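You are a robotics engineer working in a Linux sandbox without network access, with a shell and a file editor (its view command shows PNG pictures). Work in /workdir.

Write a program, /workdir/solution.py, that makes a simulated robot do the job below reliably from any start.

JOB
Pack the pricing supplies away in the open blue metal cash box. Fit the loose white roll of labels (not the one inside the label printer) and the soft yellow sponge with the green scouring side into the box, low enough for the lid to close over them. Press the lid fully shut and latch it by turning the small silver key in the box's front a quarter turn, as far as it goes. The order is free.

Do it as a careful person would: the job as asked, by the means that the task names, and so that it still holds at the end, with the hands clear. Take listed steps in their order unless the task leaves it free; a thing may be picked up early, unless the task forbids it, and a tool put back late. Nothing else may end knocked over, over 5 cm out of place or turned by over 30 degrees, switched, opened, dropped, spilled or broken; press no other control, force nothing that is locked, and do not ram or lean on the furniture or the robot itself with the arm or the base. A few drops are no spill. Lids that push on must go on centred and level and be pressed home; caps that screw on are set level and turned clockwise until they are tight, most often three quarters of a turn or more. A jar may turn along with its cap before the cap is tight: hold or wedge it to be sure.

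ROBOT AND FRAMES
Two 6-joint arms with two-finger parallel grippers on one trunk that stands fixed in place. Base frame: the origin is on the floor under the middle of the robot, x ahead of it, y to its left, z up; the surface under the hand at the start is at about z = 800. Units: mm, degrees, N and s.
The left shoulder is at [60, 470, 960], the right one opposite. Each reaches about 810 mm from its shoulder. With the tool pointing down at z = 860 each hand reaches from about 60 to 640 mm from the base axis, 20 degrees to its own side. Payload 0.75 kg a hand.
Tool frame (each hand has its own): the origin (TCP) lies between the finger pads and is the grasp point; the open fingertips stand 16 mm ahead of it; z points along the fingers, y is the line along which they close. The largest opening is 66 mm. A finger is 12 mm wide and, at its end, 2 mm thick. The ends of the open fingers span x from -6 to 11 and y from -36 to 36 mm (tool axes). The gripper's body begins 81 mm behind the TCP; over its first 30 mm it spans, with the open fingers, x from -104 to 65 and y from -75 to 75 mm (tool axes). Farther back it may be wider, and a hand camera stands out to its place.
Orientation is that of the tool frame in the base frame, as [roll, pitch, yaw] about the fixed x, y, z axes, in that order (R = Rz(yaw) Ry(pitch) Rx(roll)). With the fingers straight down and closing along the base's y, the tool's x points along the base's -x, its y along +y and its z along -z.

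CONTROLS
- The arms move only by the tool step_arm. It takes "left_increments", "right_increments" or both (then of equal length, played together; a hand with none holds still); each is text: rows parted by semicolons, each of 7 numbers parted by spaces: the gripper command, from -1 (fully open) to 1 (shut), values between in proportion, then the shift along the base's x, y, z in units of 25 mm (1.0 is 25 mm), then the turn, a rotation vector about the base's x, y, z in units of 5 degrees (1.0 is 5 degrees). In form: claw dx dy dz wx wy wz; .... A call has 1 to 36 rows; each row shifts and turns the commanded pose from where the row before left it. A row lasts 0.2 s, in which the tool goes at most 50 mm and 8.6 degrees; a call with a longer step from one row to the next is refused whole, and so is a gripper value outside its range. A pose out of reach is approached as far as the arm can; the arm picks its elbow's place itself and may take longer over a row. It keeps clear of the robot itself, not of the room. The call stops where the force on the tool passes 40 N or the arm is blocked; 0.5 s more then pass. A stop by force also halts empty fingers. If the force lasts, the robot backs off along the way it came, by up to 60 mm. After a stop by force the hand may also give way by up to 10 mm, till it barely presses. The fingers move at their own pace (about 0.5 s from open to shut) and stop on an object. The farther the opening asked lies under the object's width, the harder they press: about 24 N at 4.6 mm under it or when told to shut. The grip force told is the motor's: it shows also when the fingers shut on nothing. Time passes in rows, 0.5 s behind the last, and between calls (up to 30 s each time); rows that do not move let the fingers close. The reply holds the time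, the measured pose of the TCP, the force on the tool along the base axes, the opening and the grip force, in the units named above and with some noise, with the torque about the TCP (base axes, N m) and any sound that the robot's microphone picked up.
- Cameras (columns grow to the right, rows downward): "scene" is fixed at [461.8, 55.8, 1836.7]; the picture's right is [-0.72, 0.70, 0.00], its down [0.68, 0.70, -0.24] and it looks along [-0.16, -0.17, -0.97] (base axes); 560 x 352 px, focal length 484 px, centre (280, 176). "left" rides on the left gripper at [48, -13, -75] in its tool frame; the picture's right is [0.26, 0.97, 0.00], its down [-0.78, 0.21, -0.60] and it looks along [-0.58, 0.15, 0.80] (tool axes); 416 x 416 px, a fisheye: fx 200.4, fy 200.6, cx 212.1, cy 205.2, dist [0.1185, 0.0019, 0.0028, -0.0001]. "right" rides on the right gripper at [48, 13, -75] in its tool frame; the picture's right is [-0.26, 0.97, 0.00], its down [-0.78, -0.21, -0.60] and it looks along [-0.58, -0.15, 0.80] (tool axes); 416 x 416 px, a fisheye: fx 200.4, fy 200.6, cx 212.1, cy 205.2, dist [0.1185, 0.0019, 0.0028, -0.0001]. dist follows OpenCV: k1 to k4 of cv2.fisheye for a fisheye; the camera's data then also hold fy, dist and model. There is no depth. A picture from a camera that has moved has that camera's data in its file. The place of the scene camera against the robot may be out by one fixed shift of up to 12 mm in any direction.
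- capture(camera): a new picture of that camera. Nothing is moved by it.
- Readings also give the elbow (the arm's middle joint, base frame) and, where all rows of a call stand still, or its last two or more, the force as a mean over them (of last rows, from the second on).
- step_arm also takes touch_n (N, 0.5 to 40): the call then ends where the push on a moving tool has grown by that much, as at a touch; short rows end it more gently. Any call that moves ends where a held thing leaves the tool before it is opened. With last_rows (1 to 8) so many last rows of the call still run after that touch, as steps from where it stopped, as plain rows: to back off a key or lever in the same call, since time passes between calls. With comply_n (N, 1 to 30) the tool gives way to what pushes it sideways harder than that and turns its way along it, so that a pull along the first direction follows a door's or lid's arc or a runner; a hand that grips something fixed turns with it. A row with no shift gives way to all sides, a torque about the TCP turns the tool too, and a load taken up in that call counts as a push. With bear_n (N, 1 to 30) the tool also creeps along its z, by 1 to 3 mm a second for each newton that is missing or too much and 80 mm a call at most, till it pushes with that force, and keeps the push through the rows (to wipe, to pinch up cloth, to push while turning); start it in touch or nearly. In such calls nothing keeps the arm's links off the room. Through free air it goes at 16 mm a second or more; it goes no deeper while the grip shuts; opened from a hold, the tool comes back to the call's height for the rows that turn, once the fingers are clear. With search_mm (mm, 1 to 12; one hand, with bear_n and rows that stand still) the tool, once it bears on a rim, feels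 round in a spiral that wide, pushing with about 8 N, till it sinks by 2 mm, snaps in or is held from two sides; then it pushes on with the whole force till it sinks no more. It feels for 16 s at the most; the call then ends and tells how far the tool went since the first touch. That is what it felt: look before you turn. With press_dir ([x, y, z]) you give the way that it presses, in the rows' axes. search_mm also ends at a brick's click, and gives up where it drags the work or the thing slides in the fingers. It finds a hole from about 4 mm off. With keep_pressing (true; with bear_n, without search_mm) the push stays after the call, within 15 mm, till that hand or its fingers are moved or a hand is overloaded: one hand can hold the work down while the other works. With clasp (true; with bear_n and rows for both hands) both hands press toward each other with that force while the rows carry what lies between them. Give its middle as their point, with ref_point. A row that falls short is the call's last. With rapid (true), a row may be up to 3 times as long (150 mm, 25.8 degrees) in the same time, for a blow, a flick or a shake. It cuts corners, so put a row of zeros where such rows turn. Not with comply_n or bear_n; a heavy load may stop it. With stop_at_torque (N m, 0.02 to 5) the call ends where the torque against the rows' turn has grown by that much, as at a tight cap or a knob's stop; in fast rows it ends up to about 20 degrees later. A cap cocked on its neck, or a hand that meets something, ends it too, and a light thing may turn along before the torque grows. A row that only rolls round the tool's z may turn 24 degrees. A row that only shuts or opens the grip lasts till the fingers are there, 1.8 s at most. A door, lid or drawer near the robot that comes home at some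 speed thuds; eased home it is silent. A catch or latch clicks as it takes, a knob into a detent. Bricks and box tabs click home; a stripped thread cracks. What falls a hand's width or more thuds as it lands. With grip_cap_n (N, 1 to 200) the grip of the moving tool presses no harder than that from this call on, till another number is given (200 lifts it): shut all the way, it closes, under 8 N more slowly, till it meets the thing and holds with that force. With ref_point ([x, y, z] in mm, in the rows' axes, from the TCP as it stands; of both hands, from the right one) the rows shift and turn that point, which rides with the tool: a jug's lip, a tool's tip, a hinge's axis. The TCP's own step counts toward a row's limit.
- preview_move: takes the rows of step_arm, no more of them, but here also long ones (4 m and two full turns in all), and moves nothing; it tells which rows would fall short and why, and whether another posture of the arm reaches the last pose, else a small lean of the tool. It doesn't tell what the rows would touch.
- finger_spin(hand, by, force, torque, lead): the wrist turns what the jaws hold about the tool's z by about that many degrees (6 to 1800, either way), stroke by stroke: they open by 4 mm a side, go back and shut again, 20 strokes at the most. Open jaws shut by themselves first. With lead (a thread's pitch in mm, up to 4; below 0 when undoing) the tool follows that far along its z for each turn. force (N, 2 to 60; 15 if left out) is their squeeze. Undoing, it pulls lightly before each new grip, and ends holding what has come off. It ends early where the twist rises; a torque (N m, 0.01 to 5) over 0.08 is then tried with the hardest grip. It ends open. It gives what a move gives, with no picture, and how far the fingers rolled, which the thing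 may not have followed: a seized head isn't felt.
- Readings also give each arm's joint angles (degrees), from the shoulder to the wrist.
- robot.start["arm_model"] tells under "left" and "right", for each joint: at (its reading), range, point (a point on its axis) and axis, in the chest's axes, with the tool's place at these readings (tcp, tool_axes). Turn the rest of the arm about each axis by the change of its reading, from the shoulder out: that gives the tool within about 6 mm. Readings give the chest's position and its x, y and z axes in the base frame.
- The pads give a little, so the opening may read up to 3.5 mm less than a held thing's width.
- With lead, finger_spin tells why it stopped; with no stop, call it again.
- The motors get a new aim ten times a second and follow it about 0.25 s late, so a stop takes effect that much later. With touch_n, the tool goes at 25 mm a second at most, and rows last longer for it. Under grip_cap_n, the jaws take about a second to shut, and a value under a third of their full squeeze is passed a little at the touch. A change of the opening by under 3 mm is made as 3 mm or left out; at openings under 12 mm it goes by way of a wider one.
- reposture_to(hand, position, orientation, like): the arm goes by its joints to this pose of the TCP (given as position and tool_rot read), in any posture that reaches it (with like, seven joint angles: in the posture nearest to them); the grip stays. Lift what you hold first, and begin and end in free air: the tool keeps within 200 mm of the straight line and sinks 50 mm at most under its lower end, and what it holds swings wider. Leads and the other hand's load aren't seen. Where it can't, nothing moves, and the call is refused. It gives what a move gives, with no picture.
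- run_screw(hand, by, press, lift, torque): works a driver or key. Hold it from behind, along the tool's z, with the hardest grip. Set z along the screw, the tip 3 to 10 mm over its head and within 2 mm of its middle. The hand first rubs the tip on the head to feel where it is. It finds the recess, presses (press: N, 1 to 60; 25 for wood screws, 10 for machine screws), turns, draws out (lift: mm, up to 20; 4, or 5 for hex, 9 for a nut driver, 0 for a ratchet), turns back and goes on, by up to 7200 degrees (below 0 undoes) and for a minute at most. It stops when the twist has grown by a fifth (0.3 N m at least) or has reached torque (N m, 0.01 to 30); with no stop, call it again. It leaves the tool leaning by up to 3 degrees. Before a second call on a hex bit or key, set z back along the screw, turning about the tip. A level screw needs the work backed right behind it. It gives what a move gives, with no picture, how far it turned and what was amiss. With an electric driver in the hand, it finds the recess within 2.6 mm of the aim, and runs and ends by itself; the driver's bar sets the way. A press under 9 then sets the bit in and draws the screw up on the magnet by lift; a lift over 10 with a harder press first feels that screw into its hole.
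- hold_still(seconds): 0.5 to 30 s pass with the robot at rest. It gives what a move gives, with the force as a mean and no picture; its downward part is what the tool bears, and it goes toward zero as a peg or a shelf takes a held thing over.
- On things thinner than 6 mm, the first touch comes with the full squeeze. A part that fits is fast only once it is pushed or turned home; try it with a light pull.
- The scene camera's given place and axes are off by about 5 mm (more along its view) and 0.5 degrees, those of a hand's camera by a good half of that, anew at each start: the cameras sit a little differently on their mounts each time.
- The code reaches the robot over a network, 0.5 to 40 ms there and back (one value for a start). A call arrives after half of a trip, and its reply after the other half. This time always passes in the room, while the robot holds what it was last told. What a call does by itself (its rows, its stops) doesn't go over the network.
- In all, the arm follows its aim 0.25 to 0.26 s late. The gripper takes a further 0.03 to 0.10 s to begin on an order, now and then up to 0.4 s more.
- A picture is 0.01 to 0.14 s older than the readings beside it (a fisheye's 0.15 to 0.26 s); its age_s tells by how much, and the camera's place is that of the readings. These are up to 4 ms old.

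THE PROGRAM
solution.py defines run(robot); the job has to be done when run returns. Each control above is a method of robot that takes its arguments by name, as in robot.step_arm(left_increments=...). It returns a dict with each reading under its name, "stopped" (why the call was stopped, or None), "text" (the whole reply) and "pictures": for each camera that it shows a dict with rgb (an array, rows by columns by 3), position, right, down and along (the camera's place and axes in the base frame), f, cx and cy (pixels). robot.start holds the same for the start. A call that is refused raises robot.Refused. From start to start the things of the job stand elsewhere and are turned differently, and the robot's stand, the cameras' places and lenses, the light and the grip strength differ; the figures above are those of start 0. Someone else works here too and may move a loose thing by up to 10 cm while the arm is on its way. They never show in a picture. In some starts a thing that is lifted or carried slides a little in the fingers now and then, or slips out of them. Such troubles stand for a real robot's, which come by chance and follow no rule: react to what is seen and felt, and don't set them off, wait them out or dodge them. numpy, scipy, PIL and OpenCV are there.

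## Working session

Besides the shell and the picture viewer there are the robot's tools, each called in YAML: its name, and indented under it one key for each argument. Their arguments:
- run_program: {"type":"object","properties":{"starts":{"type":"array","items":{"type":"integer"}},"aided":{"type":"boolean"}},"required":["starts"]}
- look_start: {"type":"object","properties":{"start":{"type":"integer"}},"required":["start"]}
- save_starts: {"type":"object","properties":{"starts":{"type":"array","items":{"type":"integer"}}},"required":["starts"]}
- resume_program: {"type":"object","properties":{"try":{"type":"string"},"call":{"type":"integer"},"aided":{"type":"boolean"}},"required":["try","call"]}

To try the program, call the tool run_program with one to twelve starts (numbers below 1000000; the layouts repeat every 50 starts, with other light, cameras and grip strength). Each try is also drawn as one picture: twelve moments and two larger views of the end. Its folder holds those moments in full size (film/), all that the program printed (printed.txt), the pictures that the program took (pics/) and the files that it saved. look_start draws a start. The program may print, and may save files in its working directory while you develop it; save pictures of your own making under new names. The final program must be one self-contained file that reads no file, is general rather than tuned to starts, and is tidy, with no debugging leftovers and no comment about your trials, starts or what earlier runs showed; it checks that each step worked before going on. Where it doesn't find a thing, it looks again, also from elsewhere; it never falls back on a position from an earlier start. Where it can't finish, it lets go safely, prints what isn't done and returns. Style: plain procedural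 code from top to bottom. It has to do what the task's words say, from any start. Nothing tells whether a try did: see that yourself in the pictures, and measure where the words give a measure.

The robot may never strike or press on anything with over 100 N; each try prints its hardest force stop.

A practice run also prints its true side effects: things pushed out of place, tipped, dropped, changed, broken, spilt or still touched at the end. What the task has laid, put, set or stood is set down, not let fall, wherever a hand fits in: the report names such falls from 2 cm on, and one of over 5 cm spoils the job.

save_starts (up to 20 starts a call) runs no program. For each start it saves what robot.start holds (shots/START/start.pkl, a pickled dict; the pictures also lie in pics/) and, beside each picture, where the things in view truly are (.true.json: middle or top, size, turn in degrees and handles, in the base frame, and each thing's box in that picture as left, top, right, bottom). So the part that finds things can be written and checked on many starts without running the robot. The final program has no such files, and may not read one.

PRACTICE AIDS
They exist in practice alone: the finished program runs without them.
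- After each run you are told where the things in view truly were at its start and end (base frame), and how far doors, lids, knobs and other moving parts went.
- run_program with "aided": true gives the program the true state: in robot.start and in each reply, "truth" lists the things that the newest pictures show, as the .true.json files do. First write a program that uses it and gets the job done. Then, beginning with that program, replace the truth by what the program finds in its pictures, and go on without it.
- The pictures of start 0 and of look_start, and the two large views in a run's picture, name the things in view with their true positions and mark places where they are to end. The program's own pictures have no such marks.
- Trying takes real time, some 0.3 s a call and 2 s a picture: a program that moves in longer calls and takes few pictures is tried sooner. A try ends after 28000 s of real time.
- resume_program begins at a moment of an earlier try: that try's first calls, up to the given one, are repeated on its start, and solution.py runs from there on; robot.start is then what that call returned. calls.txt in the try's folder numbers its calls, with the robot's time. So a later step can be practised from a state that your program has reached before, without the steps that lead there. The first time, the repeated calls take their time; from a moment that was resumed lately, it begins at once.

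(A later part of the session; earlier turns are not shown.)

View /workdir/dev/a.png

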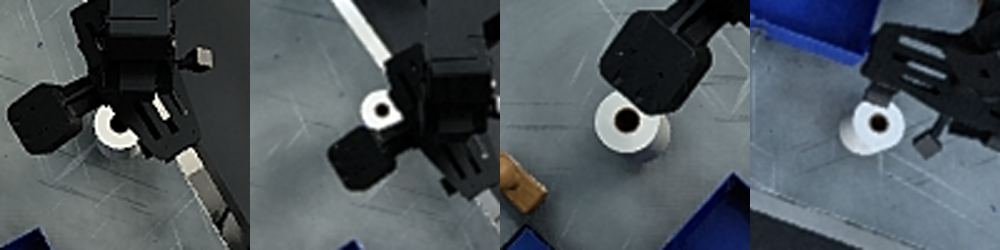

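```bash
cd /workdir; cp dev/lib.py solution.py; mkdir -p dev/old/v50; cp dev/p*.py dev/lib.py dev/old/v50/; grep -n "open(\|pickle\|truth\|dbg" solution.py
```

```text
1282:def lid_stands_open(view):
1311:    if lid_stands_open(look(hand)):
```

run_program:
  starts: [104]

```text
start 104: the program ran to its end; ended at 294 s after 152 calls; force stops 0; side effects: none; picture: runs/052_start104/film.png
truly, at the start (base frame, mm): label roll middle [315.0, -258.0, 831.0], turned -150.0 degrees; cash box top [478.0, -100.0, 803.0], turned -90.0 degrees; sponge middle [472.0, 244.0, 816.0]; cash box lid middle [601.0, -100.0, 933.0], turned to 105.0 degrees (shut 0.0, open 105.0); cash box key middle [381.0, -96.0, 826.0], turned to -0.0 degrees (shut 0.0, open 90.0); rubber stamp middle [530.0, -380.0, 839.0], turned -90.0 degrees; cash box middle [470.0, -100.0, 828.0], turned -90.0 degrees; stock card middle [540.0, 120.0, 800.0], turned -90.0 degrees; ink pad middle [620.0, -290.0, 808.0], turned -90.0 degrees
truly, at the end (base frame, mm): label roll middle [466.0, -169.0, 835.0], turned 88.0 degrees; cash box lid middle [467.0, -100.0, 876.0], turned to -0.0 degrees (shut 0.0, open 105.0); cash box key middle [381.0, -97.0, 832.0], turned to 90.0 degrees (shut 0.0, open 90.0); spray bottle trigger middle [513.0, 514.0, 1025.0], turned to -0.0 degrees (shut 0.0, open 20.0); spray bottle middle [525.0, 480.0, 935.0], turned -70.0 degrees; rubber stamp middle [530.0, -380.0, 839.0], turned -90.0 degrees
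truly, parts that move: cash box lid turns from 0 (shut) to 105 (open) degrees: 105 at the start, -0 to 105 on the way, -0 at the end; cash box key turns from 0 (shut) to 90 (open) degrees: -0 at the start, -0 to 90 on the way, 90 at the end; spray bottle trigger turns from 0 (shut) to 20 (open) degrees: -0 at the start, -0 to -0 on the way, -0 at the end; label station lid turns from 0 (shut) to 105 (open) degrees: -0 at the start, -0 to -0 on the way, -0 at the end
The roll and the sponge are in the box, the lid is shut and the key is turned.
```

run_program:
  starts: [30,31,32,33,34,35,36,37,38,39]

```text
start 30: the program ran to its end; ended at 230 s after 117 calls; force stops 0; side effects: none; picture: runs/053_start30/film.png
truly, at the start (base frame, mm): label roll middle [394.0, -275.0, 831.0], turned -113.0 degrees; cash box top [478.0, 0.0, 803.0], turned -90.0 degrees; sponge middle [318.0, 310.0, 816.0]; cash box lid middle [601.0, 0.0, 933.0], turned to 105.0 degrees (shut 0.0, open 105.0); cash box key middle [381.0, 4.0, 826.0], turned to -0.0 degrees (shut 0.0, open 90.0); cash box middle [471.0, 0.0, 828.0], turned -90.0 degrees; stock card middle [540.0, 220.0, 800.0], turned -90.0 degrees; rubber stamp middle [530.0, -280.0, 839.0], turned -90.0 degrees
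truly, at the end (base frame, mm): label roll middle [455.0, -73.0, 835.0], turned -37.0 degrees; cash box lid middle [467.0, 0.0, 876.0], turned to -0.0 degrees (shut 0.0, open 105.0); cash box key middle [381.0, 2.0, 832.0], turned to 90.0 degrees (shut 0.0, open 90.0); spray bottle middle [525.0, 580.0, 935.0], turned -70.0 degrees; rubber stamp middle [530.0, -280.0, 839.0], turned -90.0 degrees; measuring jug middle [530.0, -660.0, 872.0], turned 10.0 degrees; stock card middle [540.0, 220.0, 800.0], turned -90.0 degrees; print key middle [612.0, -516.0, 852.0], slid to -0.0 (shut 0.0, open 3.0)
truly, parts that move: cash box lid turns from 0 (shut) to 105 (open) degrees: 105 at the start, -0 to 105 on the way, -0 at the end; cash box key turns from 0 (shut) to 90 (open) degrees: -0 at the start, -0 to 90 on the way, 90 at the end; spray bottle trigger turns from 0 (shut) to 20 (open) degrees: -0 at the start, -0 to -0 on the way, -0 at the end; label station lid turns from 0 (shut) to 105 (open) degrees: -0 at the start, -0 to -0 on the way, -0 at the end; clear key slides from 0 (shut) to 3 (open) mm: -0 at the start, -0 to -0 on the way, -0 at the end; power slider slides from 0 (shut) to 16 (open) mm: 0 at the start, 0 to 0 on the way, 0 at the end; print key slides from 0 (shut) to 3 (open) mm: -0 at the start, -0 to -0 on the way, -0 at the end
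The roll and the sponge are in the box, the lid is shut and the key is turned.

start 31: the program ran to its end; ended at 222 s after 116 calls; force stops 0; side effects: none; picture: runs/053_start31/film.png
truly, at the start (base frame, mm): label roll middle [335.0, -290.0, 831.0], turned -67.0 degrees; cash box top [478.0, 0.0, 803.0], turned -90.0 degrees; sponge middle [317.0, 362.0, 816.0]; cash box lid middle [601.0, 0.0, 933.0], turned to 105.0 degrees (shut 0.0, open 105.0); cash box key middle [381.0, 4.0, 826.0], turned to -0.0 degrees (shut 0.0, open 90.0); cash box middle [471.0, 0.0, 828.0], turned -90.0 degrees; stock card middle [540.0, 220.0, 800.0], turned -90.0 degrees; rubber stamp middle [530.0, -280.0, 839.0], turned -90.0 degrees
truly, at the end (base frame, mm): label roll middle [468.0, -58.0, 835.0], turned -7.0 degrees; cash box lid middle [468.0, -1.0, 876.0], turned to -0.0 degrees (shut 0.0, open 105.0); cash box key middle [382.0, 2.0, 832.0], turned to 90.0 degrees (shut 0.0, open 90.0); spray bottle middle [525.0, 580.0, 935.0], turned -70.0 degrees; rubber stamp middle [530.0, -280.0, 839.0], turned -90.0 degrees; measuring jug middle [530.0, -660.0, 872.0], turned 10.0 degrees; stock card middle [540.0, 220.0, 800.0], turned -90.0 degrees; print key middle [612.0, -516.0, 852.0], slid to -0.0 (shut 0.0, open 3.0)
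truly, parts that move: cash box lid turns from 0 (shut) to 105 (open) degrees: 105 at the start, -0 to 105 on the way, -0 at the end; cash box key turns from 0 (shut) to 90 (open) degrees: -0 at the start, -0 to 90 on the way, 90 at the end; spray bottle trigger turns from 0 (shut) to 20 (open) degrees: -0 at the start, -0 to -0 on the way, -0 at the end; print key slides from 0 (shut) to 3 (open) mm: -0 at the start, -0 to -0 on the way, -0 at the end; label station lid turns from 0 (shut) to 105 (open) degrees: -0 at the start, -0 to -0 on the way, -0 at the end; clear key slides from 0 (shut) to 3 (open) mm: -0 at the start, -0 to -0 on the way, -0 at the end
The roll and the sponge are in the box, the lid is shut and the key is turned.

start 32: the program ran to its end; ended at 229 s after 117 calls; force stops 0; side effects: none; picture: runs/053_start32/film.png
truly, at the start (base frame, mm): label roll middle [380.0, -215.0, 831.0], turned -169.0 degrees; cash box top [478.0, 50.0, 803.0], turned -90.0 degrees; sponge middle [397.0, 445.0, 816.0]; cash box lid middle [601.0, 50.0, 933.0], turned to 105.0 degrees (shut 0.0, open 105.0); cash box key middle [381.0, 54.0, 826.0], turned to -0.0 degrees (shut 0.0, open 90.0); cash box middle [471.0, 50.0, 828.0], turned -90.0 degrees; stock card middle [540.0, 270.0, 800.0], turned -90.0 degrees; rubber stamp middle [530.0, -230.0, 839.0], turned -90.0 degrees
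truly, at the end (base frame, mm): label roll middle [469.0, -19.0, 835.0], turned -78.0 degrees; cash box lid middle [467.0, 50.0, 876.0], turned to -0.0 degrees (shut 0.0, open 105.0); cash box key middle [381.0, 52.0, 832.0], turned to 90.0 degrees (shut 0.0, open 90.0); measuring jug middle [530.0, -610.0, 872.0], turned 10.0 degrees; spray bottle middle [525.0, 630.0, 935.0], turned -70.0 degrees; stock card middle [540.0, 270.0, 800.0], turned -90.0 degrees; rubber stamp middle [530.0, -230.0, 839.0], turned -90.0 degrees; print key middle [612.0, -466.0, 852.0], slid to -0.0 (shut 0.0, open 3.0); power slider middle [601.0, -529.0, 856.0], slid to 0.0 (shut 0.0, open 16.0); clear key middle [612.0, -498.0, 852.0], slid to -0.0 (shut 0.0, open 3.0)
truly, parts that move: cash box lid turns from 0 (shut) to 105 (open) degrees: 105 at the start, -0 to 105 on the way, -0 at the end; cash box key turns from 0 (shut) to 90 (open) degrees: -0 at the start, -0 to 90 on the way, 90 at the end; print key slides from 0 (shut) to 3 (open) mm: -0 at the start, -0 to -0 on the way, -0 at the end; clear key slides from 0 (shut) to 3 (open) mm: -0 at the start, -0 to -0 on the way, -0 at the end; power slider slides from 0 (shut) to 16 (open) mm: 0 at the start, 0 to 0 on the way, 0 at the end; spray bottle trigger turns from 0 (shut) to 20 (open) degrees: -0 at the start, -0 to -0 on the way, -0 at the end; label station lid turns from 0 (shut) to 105 (open) degrees: -0 at the start, -0 to -0 on the way, -0 at the end
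The roll and the sponge are in the box, the lid is shut and the key is turned.

start 33: the program ran to its end; ended at 230 s after 124 calls; force stops 0; side effects: none; picture: runs/053_start33/film.png
truly, at the start (base frame, mm): label roll middle [306.0, -159.0, 831.0], turned -22.0 degrees; cash box top [478.0, 0.0, 803.0], turned -90.0 degrees; sponge middle [459.0, 332.0, 816.0]; cash box lid middle [601.0, 0.0, 933.0], turned to 105.0 degrees (shut 0.0, open 105.0); cash box key middle [381.0, 4.0, 826.0], turned to -0.0 degrees (shut 0.0, open 90.0); cash box middle [471.0, 0.0, 828.0], turned -90.0 degrees; rubber stamp middle [530.0, -280.0, 839.0], turned -90.0 degrees; stock card middle [540.0, 220.0, 800.0], turned -90.0 degrees
truly, at the end (base frame, mm): label roll middle [467.0, -70.0, 835.0], turned 23.0 degrees; cash box lid middle [467.0, 1.0, 876.0], turned to -0.0 degrees (shut 0.0, open 105.0); cash box key middle [381.0, 5.0, 832.0], turned to 90.0 degrees (shut 0.0, open 90.0); spray bottle middle [525.0, 580.0, 935.0], turned -70.0 degrees; rubber stamp middle [530.0, -280.0, 839.0], turned -90.0 degrees; measuring jug middle [530.0, -660.0, 872.0], turned 10.0 degrees; stock card middle [540.0, 220.0, 800.0], turned -90.0 degrees
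truly, parts that move: cash box lid turns from 0 (shut) to 105 (open) degrees: 105 at the start, -0 to 105 on the way, -0 at the end; cash box key turns from 0 (shut) to 90 (open) degrees: -0 at the start, -0 to 90 on the way, 90 at the end; print key slides from 0 (shut) to 3 (open) mm: -0 at the start, -0 to -0 on the way, -0 at the end; spray bottle trigger turns from 0 (shut) to 20 (open) degrees: -0 at the start, -0 to -0 on the way, -0 at the end; label station lid turns from 0 (shut) to 105 (open) degrees: -0 at the start, -0 to -0 on the way, -0 at the end
The roll and the sponge are in the box, the lid is shut and the key is turned.

start 34: the program ran to its end; ended at 229 s after 118 calls; force stops 0; side effects: none; picture: runs/053_start34/film.png
truly, at the start (base frame, mm): label roll middle [279.0, -167.0, 831.0], turned -178.0 degrees; cash box top [467.0, 67.0, 803.0], turned -93.0 degrees; sponge middle [409.0, 428.0, 816.0]; cash box lid middle [590.0, 60.0, 933.0], turned to 105.0 degrees (shut 0.0, open 105.0); cash box key middle [370.0, 76.0, 826.0], turned to -0.0 degrees (shut 0.0, open 90.0); cash box middle [460.0, 67.0, 828.0], turned -93.0 degrees; measuring jug middle [530.0, -610.0, 872.0], turned 10.0 degrees; stock card middle [540.0, 270.0, 800.0], turned -90.0 degrees; power slider middle [601.0, -529.0, 856.0], slid to 0.0 (shut 0.0, open 16.0); print key middle [612.0, -466.0, 852.0], slid to -0.0 (shut 0.0, open 3.0); clear key middle [612.0, -498.0, 852.0], slid to -0.0 (shut 0.0, open 3.0)
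truly, at the end (base frame, mm): cash box lid middle [456.0, 68.0, 876.0], turned to -0.0 degrees (shut 0.0, open 105.0); cash box key middle [370.0, 75.0, 832.0], turned to 90.0 degrees (shut 0.0, open 90.0); spray bottle middle [525.0, 630.0, 935.0], turned -70.0 degrees; measuring jug middle [530.0, -610.0, 872.0], turned 10.0 degrees; rubber stamp middle [530.0, -230.0, 839.0], turned -90.0 degrees; stock card middle [540.0, 270.0, 800.0], turned -90.0 degrees; print key middle [612.0, -466.0, 852.0], slid to -0.0 (shut 0.0, open 3.0); power slider middle [601.0, -529.0, 856.0], slid to 0.0 (shut 0.0, open 16.0); clear key middle [612.0, -498.0, 852.0], slid to -0.0 (shut 0.0, open 3.0)
truly, parts that move: cash box lid turns from 0 (shut) to 105 (open) degrees: 105 at the start, -0 to 105 on the way, -0 at the end; cash box key turns from 0 (shut) to 90 (open) degrees: -0 at the start, -0 to 90 on the way, 90 at the end; power slider slides from 0 (shut) to 16 (open) mm: 0 at the start, 0 to 0 on the way, 0 at the end; print key slides from 0 (shut) to 3 (open) mm: -0 at the start, -0 to -0 on the way, -0 at the end; clear key slides from 0 (shut) to 3 (open) mm: -0 at the start, -0 to -0 on the way, -0 at the end; spray bottle trigger turns from 0 (shut) to 20 (open) degrees: -0 at the start, -0 to -0 on the way, -0 at the end
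The roll and the sponge are in the box, the lid is shut and the key is turned.

start 35: the program ran to its end; ended at 226 s after 121 calls; force stops 0; side effects: none; picture: runs/053_start35/film.png
truly, at the start (base frame, mm): label roll middle [374.0, -244.0, 831.0], turned -94.0 degrees; cash box top [478.0, 0.0, 803.0], turned -90.0 degrees; sponge middle [399.0, 352.0, 816.0]; cash box lid middle [601.0, 0.0, 933.0], turned to 105.0 degrees (shut 0.0, open 105.0); cash box key middle [381.0, 4.0, 826.0], turned to -0.0 degrees (shut 0.0, open 90.0); cash box middle [471.0, 0.0, 828.0], turned -90.0 degrees; rubber stamp middle [530.0, -280.0, 839.0], turned -90.0 degrees; stock card middle [540.0, 220.0, 800.0], turned -90.0 degrees
truly, at the end (base frame, mm): label roll middle [469.0, -57.0, 835.0], turned -34.0 degrees; cash box lid middle [467.0, 1.0, 876.0], turned to -0.0 degrees (shut 0.0, open 105.0); cash box key middle [381.0, 4.0, 832.0], turned to 90.0 degrees (shut 0.0, open 90.0); spray bottle middle [525.0, 580.0, 935.0], turned -70.0 degrees; rubber stamp middle [530.0, -280.0, 839.0], turned -90.0 degrees; measuring jug middle [530.0, -660.0, 872.0], turned 10.0 degrees; stock card middle [540.0, 220.0, 800.0], turned -90.0 degrees; print key middle [612.0, -516.0, 852.0], slid to -0.0 (shut 0.0, open 3.0)
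truly, parts that move: cash box lid turns from 0 (shut) to 105 (open) degrees: 105 at the start, -0 to 105 on the way, -0 at the end; cash box key turns from 0 (shut) to 90 (open) degrees: -0 at the start, -0 to 90 on the way, 90 at the end; spray bottle trigger turns from 0 (shut) to 20 (open) degrees: -0 at the start, -0 to -0 on the way, -0 at the end; print key slides from 0 (shut) to 3 (open) mm: -0 at the start, -0 to -0 on the way, -0 at the end; label station lid turns from 0 (shut) to 105 (open) degrees: -0 at the start, -0 to -0 on the way, -0 at the end; clear key slides from 0 (shut) to 3 (open) mm: -0 at the start, -0 to -0 on the way, -0 at the end; power slider slides from 0 (shut) to 16 (open) mm: 0 at the start, 0 to 0 on the way, 0 at the end
The roll and the sponge are in the box, the lid is shut and the key is turned.

start 36: the program ran to its end; ended at 226 s after 117 calls; force stops 0; side effects: none; picture: runs/053_start36/film.png
truly, at the start (base frame, mm): label roll middle [352.0, -269.0, 831.0], turned -96.0 degrees; cash box top [478.0, 0.0, 803.0], turned -90.0 degrees; sponge middle [435.0, 389.0, 816.0]; cash box lid middle [601.0, 0.0, 933.0], turned to 105.0 degrees (shut 0.0, open 105.0); cash box key middle [381.0, 4.0, 826.0], turned to -0.0 degrees (shut 0.0, open 90.0); cash box middle [471.0, 0.0, 828.0], turned -90.0 degrees; rubber stamp middle [530.0, -280.0, 839.0], turned -90.0 degrees; stock card middle [540.0, 220.0, 800.0], turned -90.0 degrees
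truly, at the end (base frame, mm): label roll middle [468.0, -70.0, 835.0], turned -20.0 degrees; cash box lid middle [467.0, 1.0, 876.0], turned to -0.0 degrees (shut 0.0, open 105.0); cash box key middle [381.0, 3.0, 832.0], turned to 90.0 degrees (shut 0.0, open 90.0); spray bottle middle [525.0, 580.0, 935.0], turned -70.0 degrees; rubber stamp middle [530.0, -280.0, 839.0], turned -90.0 degrees; measuring jug middle [530.0, -660.0, 872.0], turned 10.0 degrees; stock card middle [540.0, 220.0, 800.0], turned -90.0 degrees; print key middle [612.0, -516.0, 852.0], slid to -0.0 (shut 0.0, open 3.0)
truly, parts that move: cash box lid turns from 0 (shut) to 105 (open) degrees: 105 at the start, -0 to 105 on the way, -0 at the end; cash box key turns from 0 (shut) to 90 (open) degrees: -0 at the start, -0 to 90 on the way, 90 at the end; spray bottle trigger turns from 0 (shut) to 20 (open) degrees: -0 at the start, -0 to -0 on the way, -0 at the end; label station lid turns from 0 (shut) to 105 (open) degrees: -0 at the start, -0 to -0 on the way, -0 at the end; print key slides from 0 (shut) to 3 (open) mm: -0 at the start, -0 to -0 on the way, -0 at the end; clear key slides from 0 (shut) to 3 (open) mm: -0 at the start, -0 to -0 on the way, -0 at the end
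The roll and the sponge are in the box, the lid is shut and the key is turned.

start 37: the program ran to its end; ended at 228 s after 121 calls; force stops 0; side effects: none; picture: runs/053_start37/film.png
truly, at the start (base frame, mm): label roll middle [267.0, -245.0, 831.0], turned -152.0 degrees; cash box top [478.0, 0.0, 803.0], turned -90.0 degrees; sponge middle [299.0, 300.0, 816.0]; cash box lid middle [601.0, 0.0, 933.0], turned to 105.0 degrees (shut 0.0, open 105.0); cash box key middle [381.0, 4.0, 826.0], turned to -0.0 degrees (shut 0.0, open 90.0); cash box middle [471.0, 0.0, 828.0], turned -90.0 degrees; rubber stamp middle [530.0, -280.0, 839.0], turned -90.0 degrees; stock card middle [540.0, 220.0, 800.0], turned -90.0 degrees
truly, at the end (base frame, mm): label roll middle [470.0, -58.0, 835.0], turned -121.0 degrees; cash box lid middle [468.0, -1.0, 876.0], turned to -0.0 degrees (shut 0.0, open 105.0); cash box key middle [381.0, 1.0, 832.0], turned to 90.0 degrees (shut 0.0, open 90.0); spray bottle middle [525.0, 580.0, 935.0], turned -70.0 degrees; rubber stamp middle [530.0, -280.0, 839.0], turned -90.0 degrees; measuring jug middle [530.0, -660.0, 872.0], turned 10.0 degrees; stock card middle [540.0, 220.0, 800.0], turned -90.0 degrees
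truly, parts that move: cash box lid turns from 0 (shut) to 105 (open) degrees: 105 at the start, -0 to 105 on the way, -0 at the end; cash box key turns from 0 (shut) to 90 (open) degrees: -0 at the start, -0 to 90 on the way, 90 at the end; spray bottle trigger turns from 0 (shut) to 20 (open) degrees: -0 at the start, -0 to -0 on the way, -0 at the end; print key slides from 0 (shut) to 3 (open) mm: -0 at the start, -0 to -0 on the way, -0 at the end
The roll and the sponge are in the box, the lid is shut and the key is turned.

start 38: the program ran to its end; ended at 247 s after 123 calls; force stops 0; side effects: none; picture: runs/053_start38/film.png
truly, at the start (base frame, mm): label roll middle [359.0, -424.0, 831.0], turned 43.0 degrees; cash box top [490.0, -38.0, 803.0], turned -90.0 degrees; sponge middle [256.0, 195.0, 816.0]; cash box lid middle [613.0, -38.0, 933.0], turned to 105.0 degrees (shut 0.0, open 105.0); cash box key middle [393.0, -34.0, 826.0], turned to -0.0 degrees (shut 0.0, open 90.0); cash box middle [482.0, -38.0, 828.0], turned -90.0 degrees; rubber stamp middle [530.0, -330.0, 839.0], turned -90.0 degrees; stock card middle [540.0, 170.0, 800.0], turned -90.0 degrees
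truly, at the end (base frame, mm): label roll middle [470.0, -110.0, 835.0], turned -48.0 degrees; cash box lid middle [478.0, -38.0, 876.0], turned to -0.0 degrees (shut 0.0, open 105.0); cash box key middle [392.0, -36.0, 832.0], turned to 90.0 degrees (shut 0.0, open 90.0); spray bottle trigger middle [513.0, 564.0, 1025.0], turned to -0.0 degrees (shut 0.0, open 20.0); spray bottle middle [525.0, 530.0, 935.0], turned -70.0 degrees; rubber stamp middle [530.0, -330.0, 839.0], turned -90.0 degrees
truly, parts that move: cash box lid turns from 0 (shut) to 105 (open) degrees: 105 at the start, -0 to 105 on the way, -0 at the end; cash box key turns from 0 (shut) to 90 (open) degrees: -0 at the start, -0 to 90 on the way, 90 at the end; spray bottle trigger turns from 0 (shut) to 20 (open) degrees: -0 at the start, -0 to -0 on the way, -0 at the end; print key slides from 0 (shut) to 3 (open) mm: -0 at the start, -0 to -0 on the way, -0 at the end; clear key slides from 0 (shut) to 3 (open) mm: -0 at the start, -0 to -0 on the way, -0 at the end; power slider slides from 0 (shut) to 16 (open) mm: 0 at the start, 0 to 0 on the way, 0 at the end; label station lid turns from 0 (shut) to 105 (open) degrees: -0 at the start, -0 to -0 on the way, -0 at the end
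The roll and the sponge are in the box, the lid is shut and the key is turned.

start 39: the program ran to its end; ended at 226 s after 117 calls; force stops 0; side effects: none; picture: runs/053_start39/film.png
truly, at the start (base frame, mm): label roll middle [249.0, -213.0, 831.0], turned 143.0 degrees; cash box top [478.0, 0.0, 803.0], turned -90.0 degrees; sponge middle [382.0, 194.0, 816.0]; cash box lid middle [601.0, 0.0, 933.0], turned to 105.0 degrees (shut 0.0, open 105.0); cash box key middle [381.0, 4.0, 826.0], turned to -0.0 degrees (shut 0.0, open 90.0); cash box middle [471.0, 0.0, 828.0], turned -90.0 degrees; rubber stamp middle [530.0, -280.0, 839.0], turned -90.0 degrees
truly, at the end (base frame, mm): label roll middle [468.0, -58.0, 835.0], turned 171.0 degrees; cash box lid middle [466.0, 1.0, 876.0], turned to -0.0 degrees (shut 0.0, open 105.0); cash box key middle [380.0, 3.0, 832.0], turned to 90.0 degrees (shut 0.0, open 90.0); spray bottle middle [525.0, 580.0, 935.0], turned -70.0 degrees; rubber stamp middle [530.0, -280.0, 839.0], turned -90.0 degrees; measuring jug middle [530.0, -660.0, 872.0], turned 10.0 degrees; print key middle [612.0, -516.0, 852.0], slid to -0.0 (shut 0.0, open 3.0); stock card middle [540.0, 220.0, 800.0], turned -90.0 degrees
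truly, parts that move: cash box lid turns from 0 (shut) to 105 (open) degrees: 105 at the start, -0 to 105 on the way, -0 at the end; cash box key turns from 0 (shut) to 90 (open) degrees: -0 at the start, -0 to 90 on the way, 90 at the end; spray bottle trigger turns from 0 (shut) to 20 (open) degrees: -0 at the start, -0 to -0 on the way, -0 at the end; print key slides from 0 (shut) to 3 (open) mm: -0 at the start, -0 to -0 on the way, -0 at the end
The roll and the sponge are in the box, the lid is shut and the key is turned.
```

```bash
cd /workdir; ls runs/053_start34 runs/053_start34/film; ls runs/053_start34/pics | grep png | tr '\n' ' '; cat runs/053_start34/pics/$(ls runs/053_start34/pics | grep json | tail -1) | head -c 400
```

```text
runs/053_start34:
calls.txt
film
film.png
pics
printed.txt
solution.py

runs/053_start34/film:
00_0s.png
01_19s.png
02_41s.png
03_48s.png
04_65s.png
05_87s.png
06_95s.png
07_113s.png
08_133s.png
09_166s.png
10_198s.png
11_229s.png
000_left.png 000_right.png 000_scene.png 003_scene.png 005_left.png 008_left.png 010_left.png 013_left.png 016_left.png 020_right.png 022_right.png 024_right.png 027_right.png 029_right.png 032_scene.png 033_scene.png 038_left.png 041_left.png 045_left.png 056_left.png 063_left.png 066_scene.png 071_left.png 074_left.png 077_left.png 086_left.png 087_scene.png 094_left.png 096_left.png 100_left.png 111_left.png 113_left.png 116_left.png 124_left.png 126_left.png 128_left.png 140_left.png {"position": [243.5, 118.8, 856.0], "right": [-0.0607, 0.955, -0.2903], "down": [-0.1689, 0.2768, 0.946], "along": [0.9838, 0.1065, 0.1445], "f": 200.4, "cx": 212.1, "cy": 205.2, "fy": 200.6, "dist": [0.1185, 0.0019, 0.0028, -0.0001], "model": "fisheye", "age_s": 0.233}
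```

View /workdir/runs/053_start34/film.png

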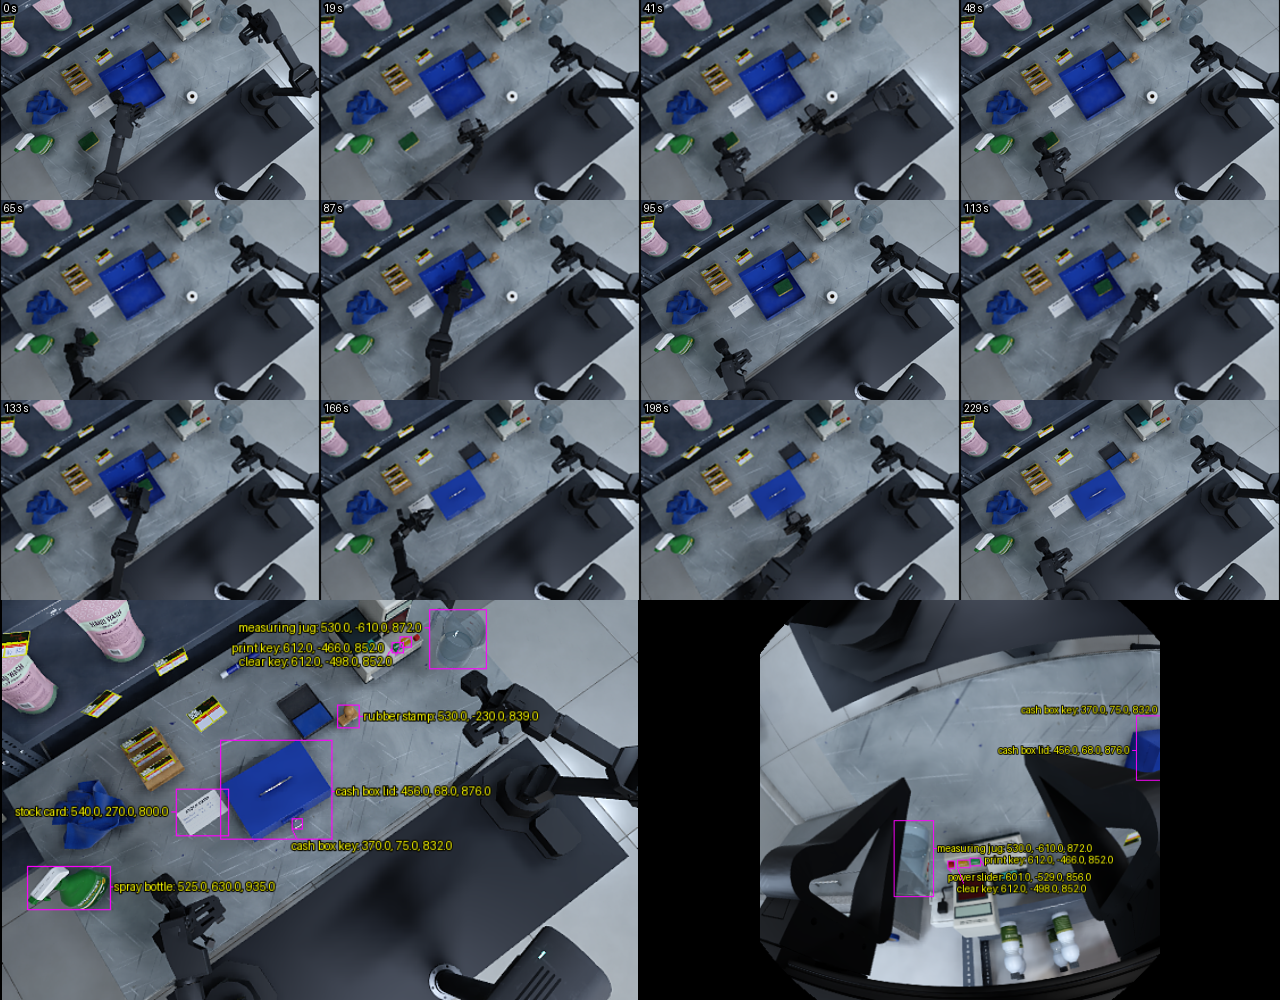

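```bash
cd /workdir; cmp solution.py dev/lib.py && echo same; wc -l solution.py; ls runs | tail -15; ls runs/053_start30 runs/053_start30/pics | head -150; cat runs/053_start30/printed.txt
```

```text
same
1489 solution.py
048_start75
049_start76
049_start78
049_start79
052_start104
053_start30
053_start31
053_start32
053_start33
053_start34
053_start35
053_start36
053_start37
053_start38
053_start39
runs/053_start30:
calls.txt
film
film.png
pics
printed.txt
solution.py

runs/053_start30/pics:
000_left.json
000_left.png
000_right.json
000_right.png
000_scene.json
000_scene.png
004_scene.json
004_scene.png
006_left.json
006_left.png
009_left.json
009_left.png
011_left.json
011_left.png
014_left.json
014_left.png
016_left.json
016_left.png
020_right.json
020_right.png
023_right.json
023_right.png
025_right.json
025_right.png
028_right.json
028_right.png
030_right.json
030_right.png
033_scene.json
033_scene.png
034_scene.json
034_scene.png
039_left.json
039_left.png
042_left.json
042_left.png
045_left.json
045_left.png
053_left.json
053_left.png
062_left.json
062_left.png
064_scene.json
064_scene.png
069_right.json
069_right.png
072_right.json
072_right.png
075_right.json
075_right.png
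083_right.json
083_right.png
092_right.json
092_right.png
096_left.json
096_left.png
100_left.json
100_left.png
111_left.json
111_left.png
113_left.json
113_left.png
116_left.json
116_left.png
124_left.json
124_left.png
126_left.json
126_left.png
128_left.json
128_left.png
140_left.json
140_left.png
The roll and the sponge are in the box, the lid is shut and the key is turned.
```

```bash
cd /workdir; sed -n 1,1489p solution.py | sed -n 1150,1489p
```

```text
def home_in(hand, name, grip):
    """Brings the open fingers over the thing by the hand's camera, and gives the thing's frame."""
    thing, pose = world["things"][name], best_pick(hand, name, grip)[1]
    lowest = thing["height"] * thing["seen close"]  # a leaning sponge looks flat from some sides
    world["tried"].append(pose @ grip)
    travel(hand, hover(thing, pose @ grip, 70))
    for above, within in ((70, 40), (30, 10), (10, 7)):
        settle(hand, hover(thing, pose @ grip, above), 1.5, 2)
        world["things"][name]["seen close"] = False
        seen = find_thing(name, look(hand), around(pose[:3, 3], 90), lowest)
        if seen is None or seen["height"] != thing["height"]:
            raise Trouble("the %s is not as it was" % name)
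        former, pose = pose, match_turn(seen, pose)
        if distance(pose @ grip, former @ grip) > within or pose[:3, 0] @ former[:3, 0] < 0.9:
            raise Trouble("the %s is not where it was" % name)
    settle(hand, hover(thing, pose @ grip, 6), 1.0)
    return pose


def holds(hand):
    arm = arms[hand]
    if arm["load"] and arm["width"] < 4:
        arm["load"] = None
    return arm["load"] is not None


def pick_up(name):
    hand, grip, spots = plan_carry(name)
    take_turn(hand)
    goal = home_in(hand, name, grip) @ grip
    thing = world["things"][name]
    thing["seen close"] = False
    line(hand, [goal], 4, free=False, rest=2)
    if tool(hand)[2, 3] - goal[2, 3] > 13:
        raise Trouble("the fingers did not go down beside the %s" % name)
    settle(hand, goal, 4, 1)
    held = inv(thing["pose"]) @ tool(hand)
    arms[hand]["load"] = dict(name=name, held=held, spots=spots, taken=tool(hand), hindered=False,
                              points=apply(inv(held), thing_points(thing)))
    set_fingers(hand, 0, SQUEEZE[name])
    if not holds(hand):
        raise Trouble("the fingers shut beside the %s" % name)
    stopped = line(hand, [shifted(goal, CARRY[name] * Z)], 8)["stopped"]
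    if not stopped:
        settle(hand, shifted(goal, CARRY[name] * Z), 4, 1)
    if not holds(hand) or stopped:
        raise Trouble("the %s did not come up" % name)


def let_go(hand):
    name = arms[hand]["load"]["name"]
    arms[hand]["load"] = None
    set_fingers(hand, 66)
    raise_hand(hand, CARRY[name] + 5)


def put_down(hand):
    """Sets the load down. If it twice comes to rest too high, it has slid in the fingers and is let go there."""
    load = arms[hand]["load"]
    name, held = load["name"], load["held"]
    spot = best_place(hand, name, held, list(load["spots"](name)))[1]
    if spot is None:
        put_back(hand)
        raise Trouble("the %s hand reaches no place for the %s" % (hand, name))
    travel(hand, shifted(box_frame() @ spot @ held, CARRY[name] * Z))
    goal = box_for(hand) @ spot @ held
    settle(hand, shifted(goal, (CARRY[name] - 10) * Z), 2, 2)
    stopped = line(hand, [shifted(goal, 22 * Z)], 8)["stopped"] \
        or line(hand, [shifted(goal, -3 * Z)], 4, free=False, rest=2)["stopped"]
    if not holds(hand):
        raise Trouble("the %s has slipped out" % name)
    if (stopped or tool(hand)[2, 3] - goal[2, 3] > 16) and not load["hindered"]:
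        load["hindered"] = True
        raise Trouble("the %s did not go down to its place" % name)
    let_go(hand)
    if load["spots"] is spots_in_box:
        world["settled"].add(name)
    del world["things"][name]
    find_thing(name, look(hand), around((goal @ inv(held))[:3, 3], 90))


def put_back(hand):
    load = arms[hand]["load"]
    travel(hand, shifted(load["taken"], CARRY[load["name"]] * Z))
    line(hand, [load["taken"]], 5, free=False, rest=2)
    let_go(hand)


def lies_low_in_box(name):
    thing = world["things"].get(name)
    return in_box(name) and thing["pose"][2, 3] + thing["height"] < box_frame()[2, 3] + HINGE_H + LID_H - 10


def pack(name):
    """Brings a thing into the box. One that has fallen in is set down anew, once, if the fingers have room."""
    for _ in range(5):
        if not any(map(holds, HANDS)):
            locate(name)
            if lies_low_in_box(name):
                if name in world["settled"] or best_carry(name, list(spots_in_box(name)))[0] > 50:
                    return
                world["settled"].add(name)
            pick_up(name)
        put_down(next(filter(holds, HANDS)))
        if lies_low_in_box(name):
            return
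    raise Trouble("the %s doesn't come to lie in the box" % name)


# ---------------------------------------------------------------- the lid

def astride_lid(hand, way, angle, depth):
    """The tool in the box frame, a finger on either side of the lid's side edge, the tips this deep past it."""
    side, lid = -arms[hand]["side"], lid_frame(angle)
    d = turn(Z * -side * way[0]) @ turn(Y * way[1]) @ X
    return tip_at(apply(lid, [-135, BOX_Y * side, LID_H / 2]) + d * depth, axes(d, lid[:3, 2] * -side))


def best_lid_way():
    """The hand, and the swing and pitch from which it comes at the lid."""
    options = []
    for hand in HANDS:
        for way in np.mgrid[50:91:8, 14:29:7].reshape(2, -1).T.tolist():
            poses = [astride_lid(hand, way, LID_OPEN, -40)]
            poses += [astride_lid(hand, way, angle, 30) for angle in np.linspace(LID_OPEN, 10, 8)]
            cost = strain(hand, [box_frame() @ T for T in poses]) + 0.2 * abs(82 - way[0]) + 0.3 * abs(way[1] - 21)
            options.append((cost + 15 * (hand == "right"), hand, way))
    if np.isinf(min(options)[0]):
        raise Trouble("no hand reaches the lid")
    return min(options)[1:]


def lid_stands_open(view):
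    points = apply(box_frame() @ lid_frame(LID_OPEN), [[-a, y, 0] for a in (110, 145) for y in (-70, 0, 70)])
    return sample(view["blue"], project(view, apply(inv(view["camera"]), points))[None]).mean() > 0.4


def ease_lid_down(hand, way):
    """Leads the lid down between the fingers, which slip out sideways at the end."""
    view_box(hand)
    travel(hand, box_frame() @ astride_lid(hand, way, LID_OPEN, -40))
    box = box_for(hand)
    line(hand, [box @ astride_lid(hand, way, LID_OPEN, 30)], 10)
    arms[hand]["grip"] = 1 - 48 / 33
    for angles, step, rest in ((np.linspace(LID_OPEN, 22, 14), 14, 0), ((16, 10.5), 4, 1)):
        line(hand, [box @ astride_lid(hand, way, angle, 30) for angle in angles], step, free=False, rest=rest)
    low = box @ astride_lid(hand, way, 10.5, 30)
    back = -unit(low[:3, 2] * [1, 1, 0])
    line(hand, [shifted(low, 26 * back)], 3, free=False, rest=0)
    line(hand, [shifted(low, 60 * back + 10 * Z)], 10, free=False)
    world["lid"] = 0.0
    doubt_box(6, 2)
    raise_hand(hand, 70)


def lower_lid():
    hand, way = best_lid_way()
    if world["lid"] == LID_OPEN:
        ease_lid_down(hand, way)
    take_turn(hand)
    travel(hand, viewpoints(hand)[0])
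    if lid_stands_open(look(hand)):
        world["lid"] = LID_OPEN
        raise Trouble("the lid did not come along")


def press_lid():
    """Presses on the lid near its front with shut fingers; their height tells whether it is home."""
    def over_lid(hand, tilt, height):
        return tip_at([-62, -45 * arms[hand]["side"], HINGE_H + LID_H + height], axes(turn(Y * -tilt) @ -Z, Y))

    _, hand, tilt = min((strain(hand, [box_frame() @ over_lid(hand, tilt, z) for z in (-20, 65)]) + 0.3 * tilt
                         + 5 * (hand == "right"), hand, tilt) for hand in HANDS for tilt in (0, 8, 16, 24))
    view_box(hand)
    travel(hand, box_frame() @ over_lid(hand, tilt, 65))
    box = box_for(hand)
    set_fingers(hand, 0)
    line(hand, [box @ over_lid(hand, tilt, 12)], 8)
    line(hand, [box @ over_lid(hand, tilt, -14)], 4, free=False, rest=3)
    gap = (tool(hand) - box @ over_lid(hand, tilt, 0))[2, 3]
    line(hand, [box @ over_lid(hand, tilt, 55)], 10)
    if gap > 3:
        raise Trouble("the lid stays ajar")


# ---------------------------------------------------------------- the key

def key_viewpoints():
    """Hands and poses from which a camera sees the key low and from aside, against the box's front."""
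    options = []
    for hand in HANDS:
        for aside, swing, pitch in np.mgrid[35:66:15, 0:31:15, 26:41:7].reshape(3, -1).T:
            side = -arms[hand]["side"]
            d = turn(Z * -swing * side) @ turn(Y * pitch) @ X
            R = axes(d, np.cross(Z, d))
            eye = KEY + [-105, aside * side, 28 + 1.5 * (pitch - 26)]
            T = box_frame() @ frame(eye - R @ arms[hand]["nominal"][:3, 3], R)
            cost = strain(hand, [T]) + 0.2 * (abs(aside - 50) + swing) + 0.5 * (pitch - 26)
            if np.isfinite(cost) and room(T, 66) > 14:
                options.append((cost + 10 * parked(hand), len(options), hand, T))
    return [option[2:] for option in sorted(options)]


def key_angle(view, box):
    """The turn of the key by the pale bar that the end of its bow makes before the blue; None if there is none."""
    r, b = view["smooth"][..., 0], view["smooth"][..., 2]
    pale = 1 - np.clip(2 * (b - r) / (b + 25), 0, 1)
    grid = KEY + np.mgrid[-10:-9, -26:26.1:0.5, -26:26.1:0.5][:, 0].transpose(1, 2, 0)
    image = sample(pale, project(view, apply(inv(view["camera"]) @ box, grid)))
    u, v = offsets(0.5, 14)
    scores = []
    for angle in range(-10, 105):
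        c, s = np.cos(np.radians(angle)), np.sin(np.radians(angle))
        along, across = v * c - u * s, u * c + v * s
        below, on, above = (mean_over(image, (np.abs(along) < 10) * np.clip(1.2 - np.abs(across - d), 0, 0.5))
                            for d in (-3.5, 0, 3.5))
        scores.append((on - np.maximum(below, above))[30:-30, 30:-30].max())
    scores = cv2.GaussianBlur(np.array(scores)[:, None], (0, 0), 2)
    return int(scores.argmax()) - 10 if scores.max() > 0.25 else None


def read_key():
    for hand, T in key_viewpoints()[:9:3]:
        take_turn(hand)
        travel(hand, T)
        view = look(hand)
        box = sight_box(view)
        angle = key_angle(view, box_frame() if box is None else box)
        if angle is not None:
            return angle
    raise Trouble("the key can't be made out")


def pinch_key(way, angle, back=0.0):
    """The tool in the box frame, slanting down at the key's bow and rolled with it."""
    pitch, swing, flip = way
    d = turn(Z * swing) @ turn(Y * pitch) @ X
    return tip_at(KEY + [-2.5, 0, 0] + (7 - back) * d, axes(d, flip * np.cross(turn(X * angle) @ Z, d)))


def best_pinch(begin):
    """The hand, and the way in which it comes at the key as low as the table lets it."""
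    options = []
    for hand in HANDS:
        for way in np.mgrid[36:49:3, -20:1:10, -1:2:2].reshape(3, -1).T.tolist():
            poses = [pinch_key(way, begin, 70)] + [pinch_key(way, angle) for angle in np.linspace(begin, KEY_END, 12)]
            if min(apply(T, hand_points(20))[:, 2].min() for T in poses) > 11:
                cost = strain(hand, [box_frame() @ T for T in poses + [pinch_key(way, KEY_END, 60)]])
                options.append((cost + way[0] - 0.2 * way[1], hand, way))
    if np.isinf(min(options)[0]):
        raise Trouble("no hand reaches the key")
    return min(options)[1:]


def twist_key(begin, force):
    """Pinches the key's bow and rolls the hand till the key is at its stop."""
    hand, way = best_pinch(begin)
    view_box(hand)
    travel(hand, box_frame() @ pinch_key(way, begin, 70))
    box = box_for(hand)
    arms[hand]["grip"] = 1 - 28 / 33
    for back, step in ((25, 8), (0, 4)):
        line(hand, [box @ pinch_key(way, begin, back)], step)
        settle(hand, box @ pinch_key(way, begin, back))
    set_fingers(hand, 0, force)
    if arms[hand]["width"] > 1:
        line(hand, [box @ pinch_key(way, angle) for angle in np.linspace(begin, KEY_END, 12)], 10, free=False, rest=2)
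    set_fingers(hand, 30)
    doubt_box(6, 2)
    line(hand, [shifted(tool(hand), -60 * tool(hand)[:3, 2])], 8, free=False)


def latch():
    for force in (17, 24, 30):
        angle = read_key()
        if angle >= 89:
            return
        twist_key(max(angle, 0), force)
    if read_key() < 85:
        raise Trouble("the key doesn't go to its stop")


# ---------------------------------------------------------------- the job

def withdraw(hand):
    """Gets a hand away from the work, with what it still holds."""
    arm = arms[hand]
    rise = TABLE + 110 - apply(tool(hand), TIP)[2]
    if arm["load"]:
        set_fingers(hand, 0, SQUEEZE[arm["load"]["name"]])
    if rise > 0 and not holds(hand):
        set_fingers(hand, min(arm["width"] + 12, 66))
    if rise > 0:
        send(hand, between(arm["aim"], shifted(arm["aim"], rise * Z), 10), 2)
    holds(hand)
    park(hand)


def recover():
    for hand in HANDS:
        withdraw(hand)
    doubt_box(6, 2)
    look_over_table()


def clear_hands():
    for hand in HANDS:
        withdraw(hand)
        if holds(hand):
            put_back(hand)
            park(hand)


def attempt(step, *arguments):
    """Does a step of the job; after a mishap it withdraws, looks anew and tries again. Tells whether it worked."""
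    for count in range(TRIES):
        try:
            if count:
                recover()
            step(*arguments)
            return True
        except (Trouble, ValueError, world["robot"].Refused) as trouble:
            print("Setback: %s." % trouble)
    return False


def run(robot):
    set_up(robot)
    for hand in HANDS:
        look(hand, robot.start["pictures"][hand])
    steps = [("find the box", find_box), ("pack the sponge", pack, "sponge"), ("pack the roll", pack, "roll"),
             ("lower the lid", lower_lid), ("press the lid shut", press_lid), ("turn the key", latch)]
    while steps and attempt(*steps[0][1:]):
        del steps[0]
    if not attempt(clear_hands):
        steps.append(("take the hands away",))
    if steps:
        print("Not done: %s." % ", ".join(step[0] for step in steps))
    else:
        print("The roll and the sponge are in the box, the lid is shut and the key is turned.")
```

```bash
cd /workdir; for s in 30 31 32 33 34 35 36 37 38 39; do echo $s $(ls runs/053_start$s/pics | grep png | sed 's/.png//' | tail -16 | tr '\n' ' '); done; sed -n 85,105p runs/053_start30/calls.txt | cut -c1-150
```

```text
30 062_left 064_scene 069_right 072_right 075_right 083_right 092_right 096_left 100_left 111_left 113_left 116_left 124_left 126_left 128_left 140_left
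31 061_left 064_scene 069_right 072_right 074_right 082_right 090_right 094_left 098_left 109_left 111_left 114_left 122_left 124_left 126_left 138_left
32 064_left 066_scene 070_right 073_right 075_right 086_right 094_right 098_left 102_left 113_left 115_left 118_left 126_left 128_left 130_left 142_left
33 063_left 066_scene 070_right 072_right 074_right 085_right 094_right 098_left 102_left 113_left 115_left 118_left 126_left 128_left 130_left 147_left
34 066_scene 071_left 074_left 077_left 086_left 087_scene 094_left 096_left 100_left 111_left 113_left 116_left 124_left 126_left 128_left 140_left
35 060_left 063_scene 068_right 071_right 075_right 086_right 094_right 098_left 102_left 113_left 115_left 118_left 126_left 128_left 130_left 144_left
36 063_left 066_scene 069_right 073_right 076_right 085_right 093_right 097_left 101_left 112_left 114_left 117_left 125_left 127_left 129_left 140_left
37 062_left 065_scene 068_right 072_right 075_right 083_right 091_right 095_left 099_left 110_left 112_left 115_left 123_left 125_left 127_left 143_left
38 068_scene 073_right 076_right 078_right 086_right 087_scene 095_right 099_left 103_left 114_left 118_right 120_right 128_right 132_left 134_left 147_left
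39 060_left 063_scene 068_right 071_right 075_right 084_right 092_right 096_left 100_left 111_left 113_left 116_left 124_left 126_left 128_left 140_left
85 165.3 s step_arm
86 167.7 s step_arm
87 169.4 s step_arm
88 175.0 s step_arm
89 175.0 s capture
90 176.2 s step_arm
91 176.2 s capture
92 178.6 s step_arm
93 178.6 s capture
94 180.2 s step_arm
95 182.3 s step_arm
96 184.9 s step_arm
97 187.0 s step_arm
98 188.6 s step_arm
99 192.3 s step_arm
100 192.4 s capture
101 195.3 s step_arm
102 195.4 s capture
103 197.2 s step_arm
104 197.2 s capture
105 199.2 s step_arm
```

```bash
cd /workdir; cat > dev/mont_in.py <<'EOF'
import sys,glob,os
from PIL import Image, ImageDraw
dirs=sorted(glob.glob('runs/%s_start*'%sys.argv[1]))
ims=[]
for d in dirs:
    p=sorted(glob.glob(d+'/pics/*.png'))
    f=p[-10] if len(sys.argv)<3 else p[int(sys.argv[2])]
    im=Image.open(f).convert('RGB').resize((400,400))
    ImageDraw.Draw(im).text((4,4),d[5:]+' '+os.path.basename(f),fill=(255,0,0))
    ims.append(im)
W=5;H=(len(ims)+W-1)//W
M=Image.new('RGB',(400*W,400*H))
for i,im in enumerate(ims): M.paste(im,(400*(i%W),400*(i//W)))
M.save('dev/mont_in.png')
EOF
python dev/mont_in.py 053
```

```text
(no output)
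```

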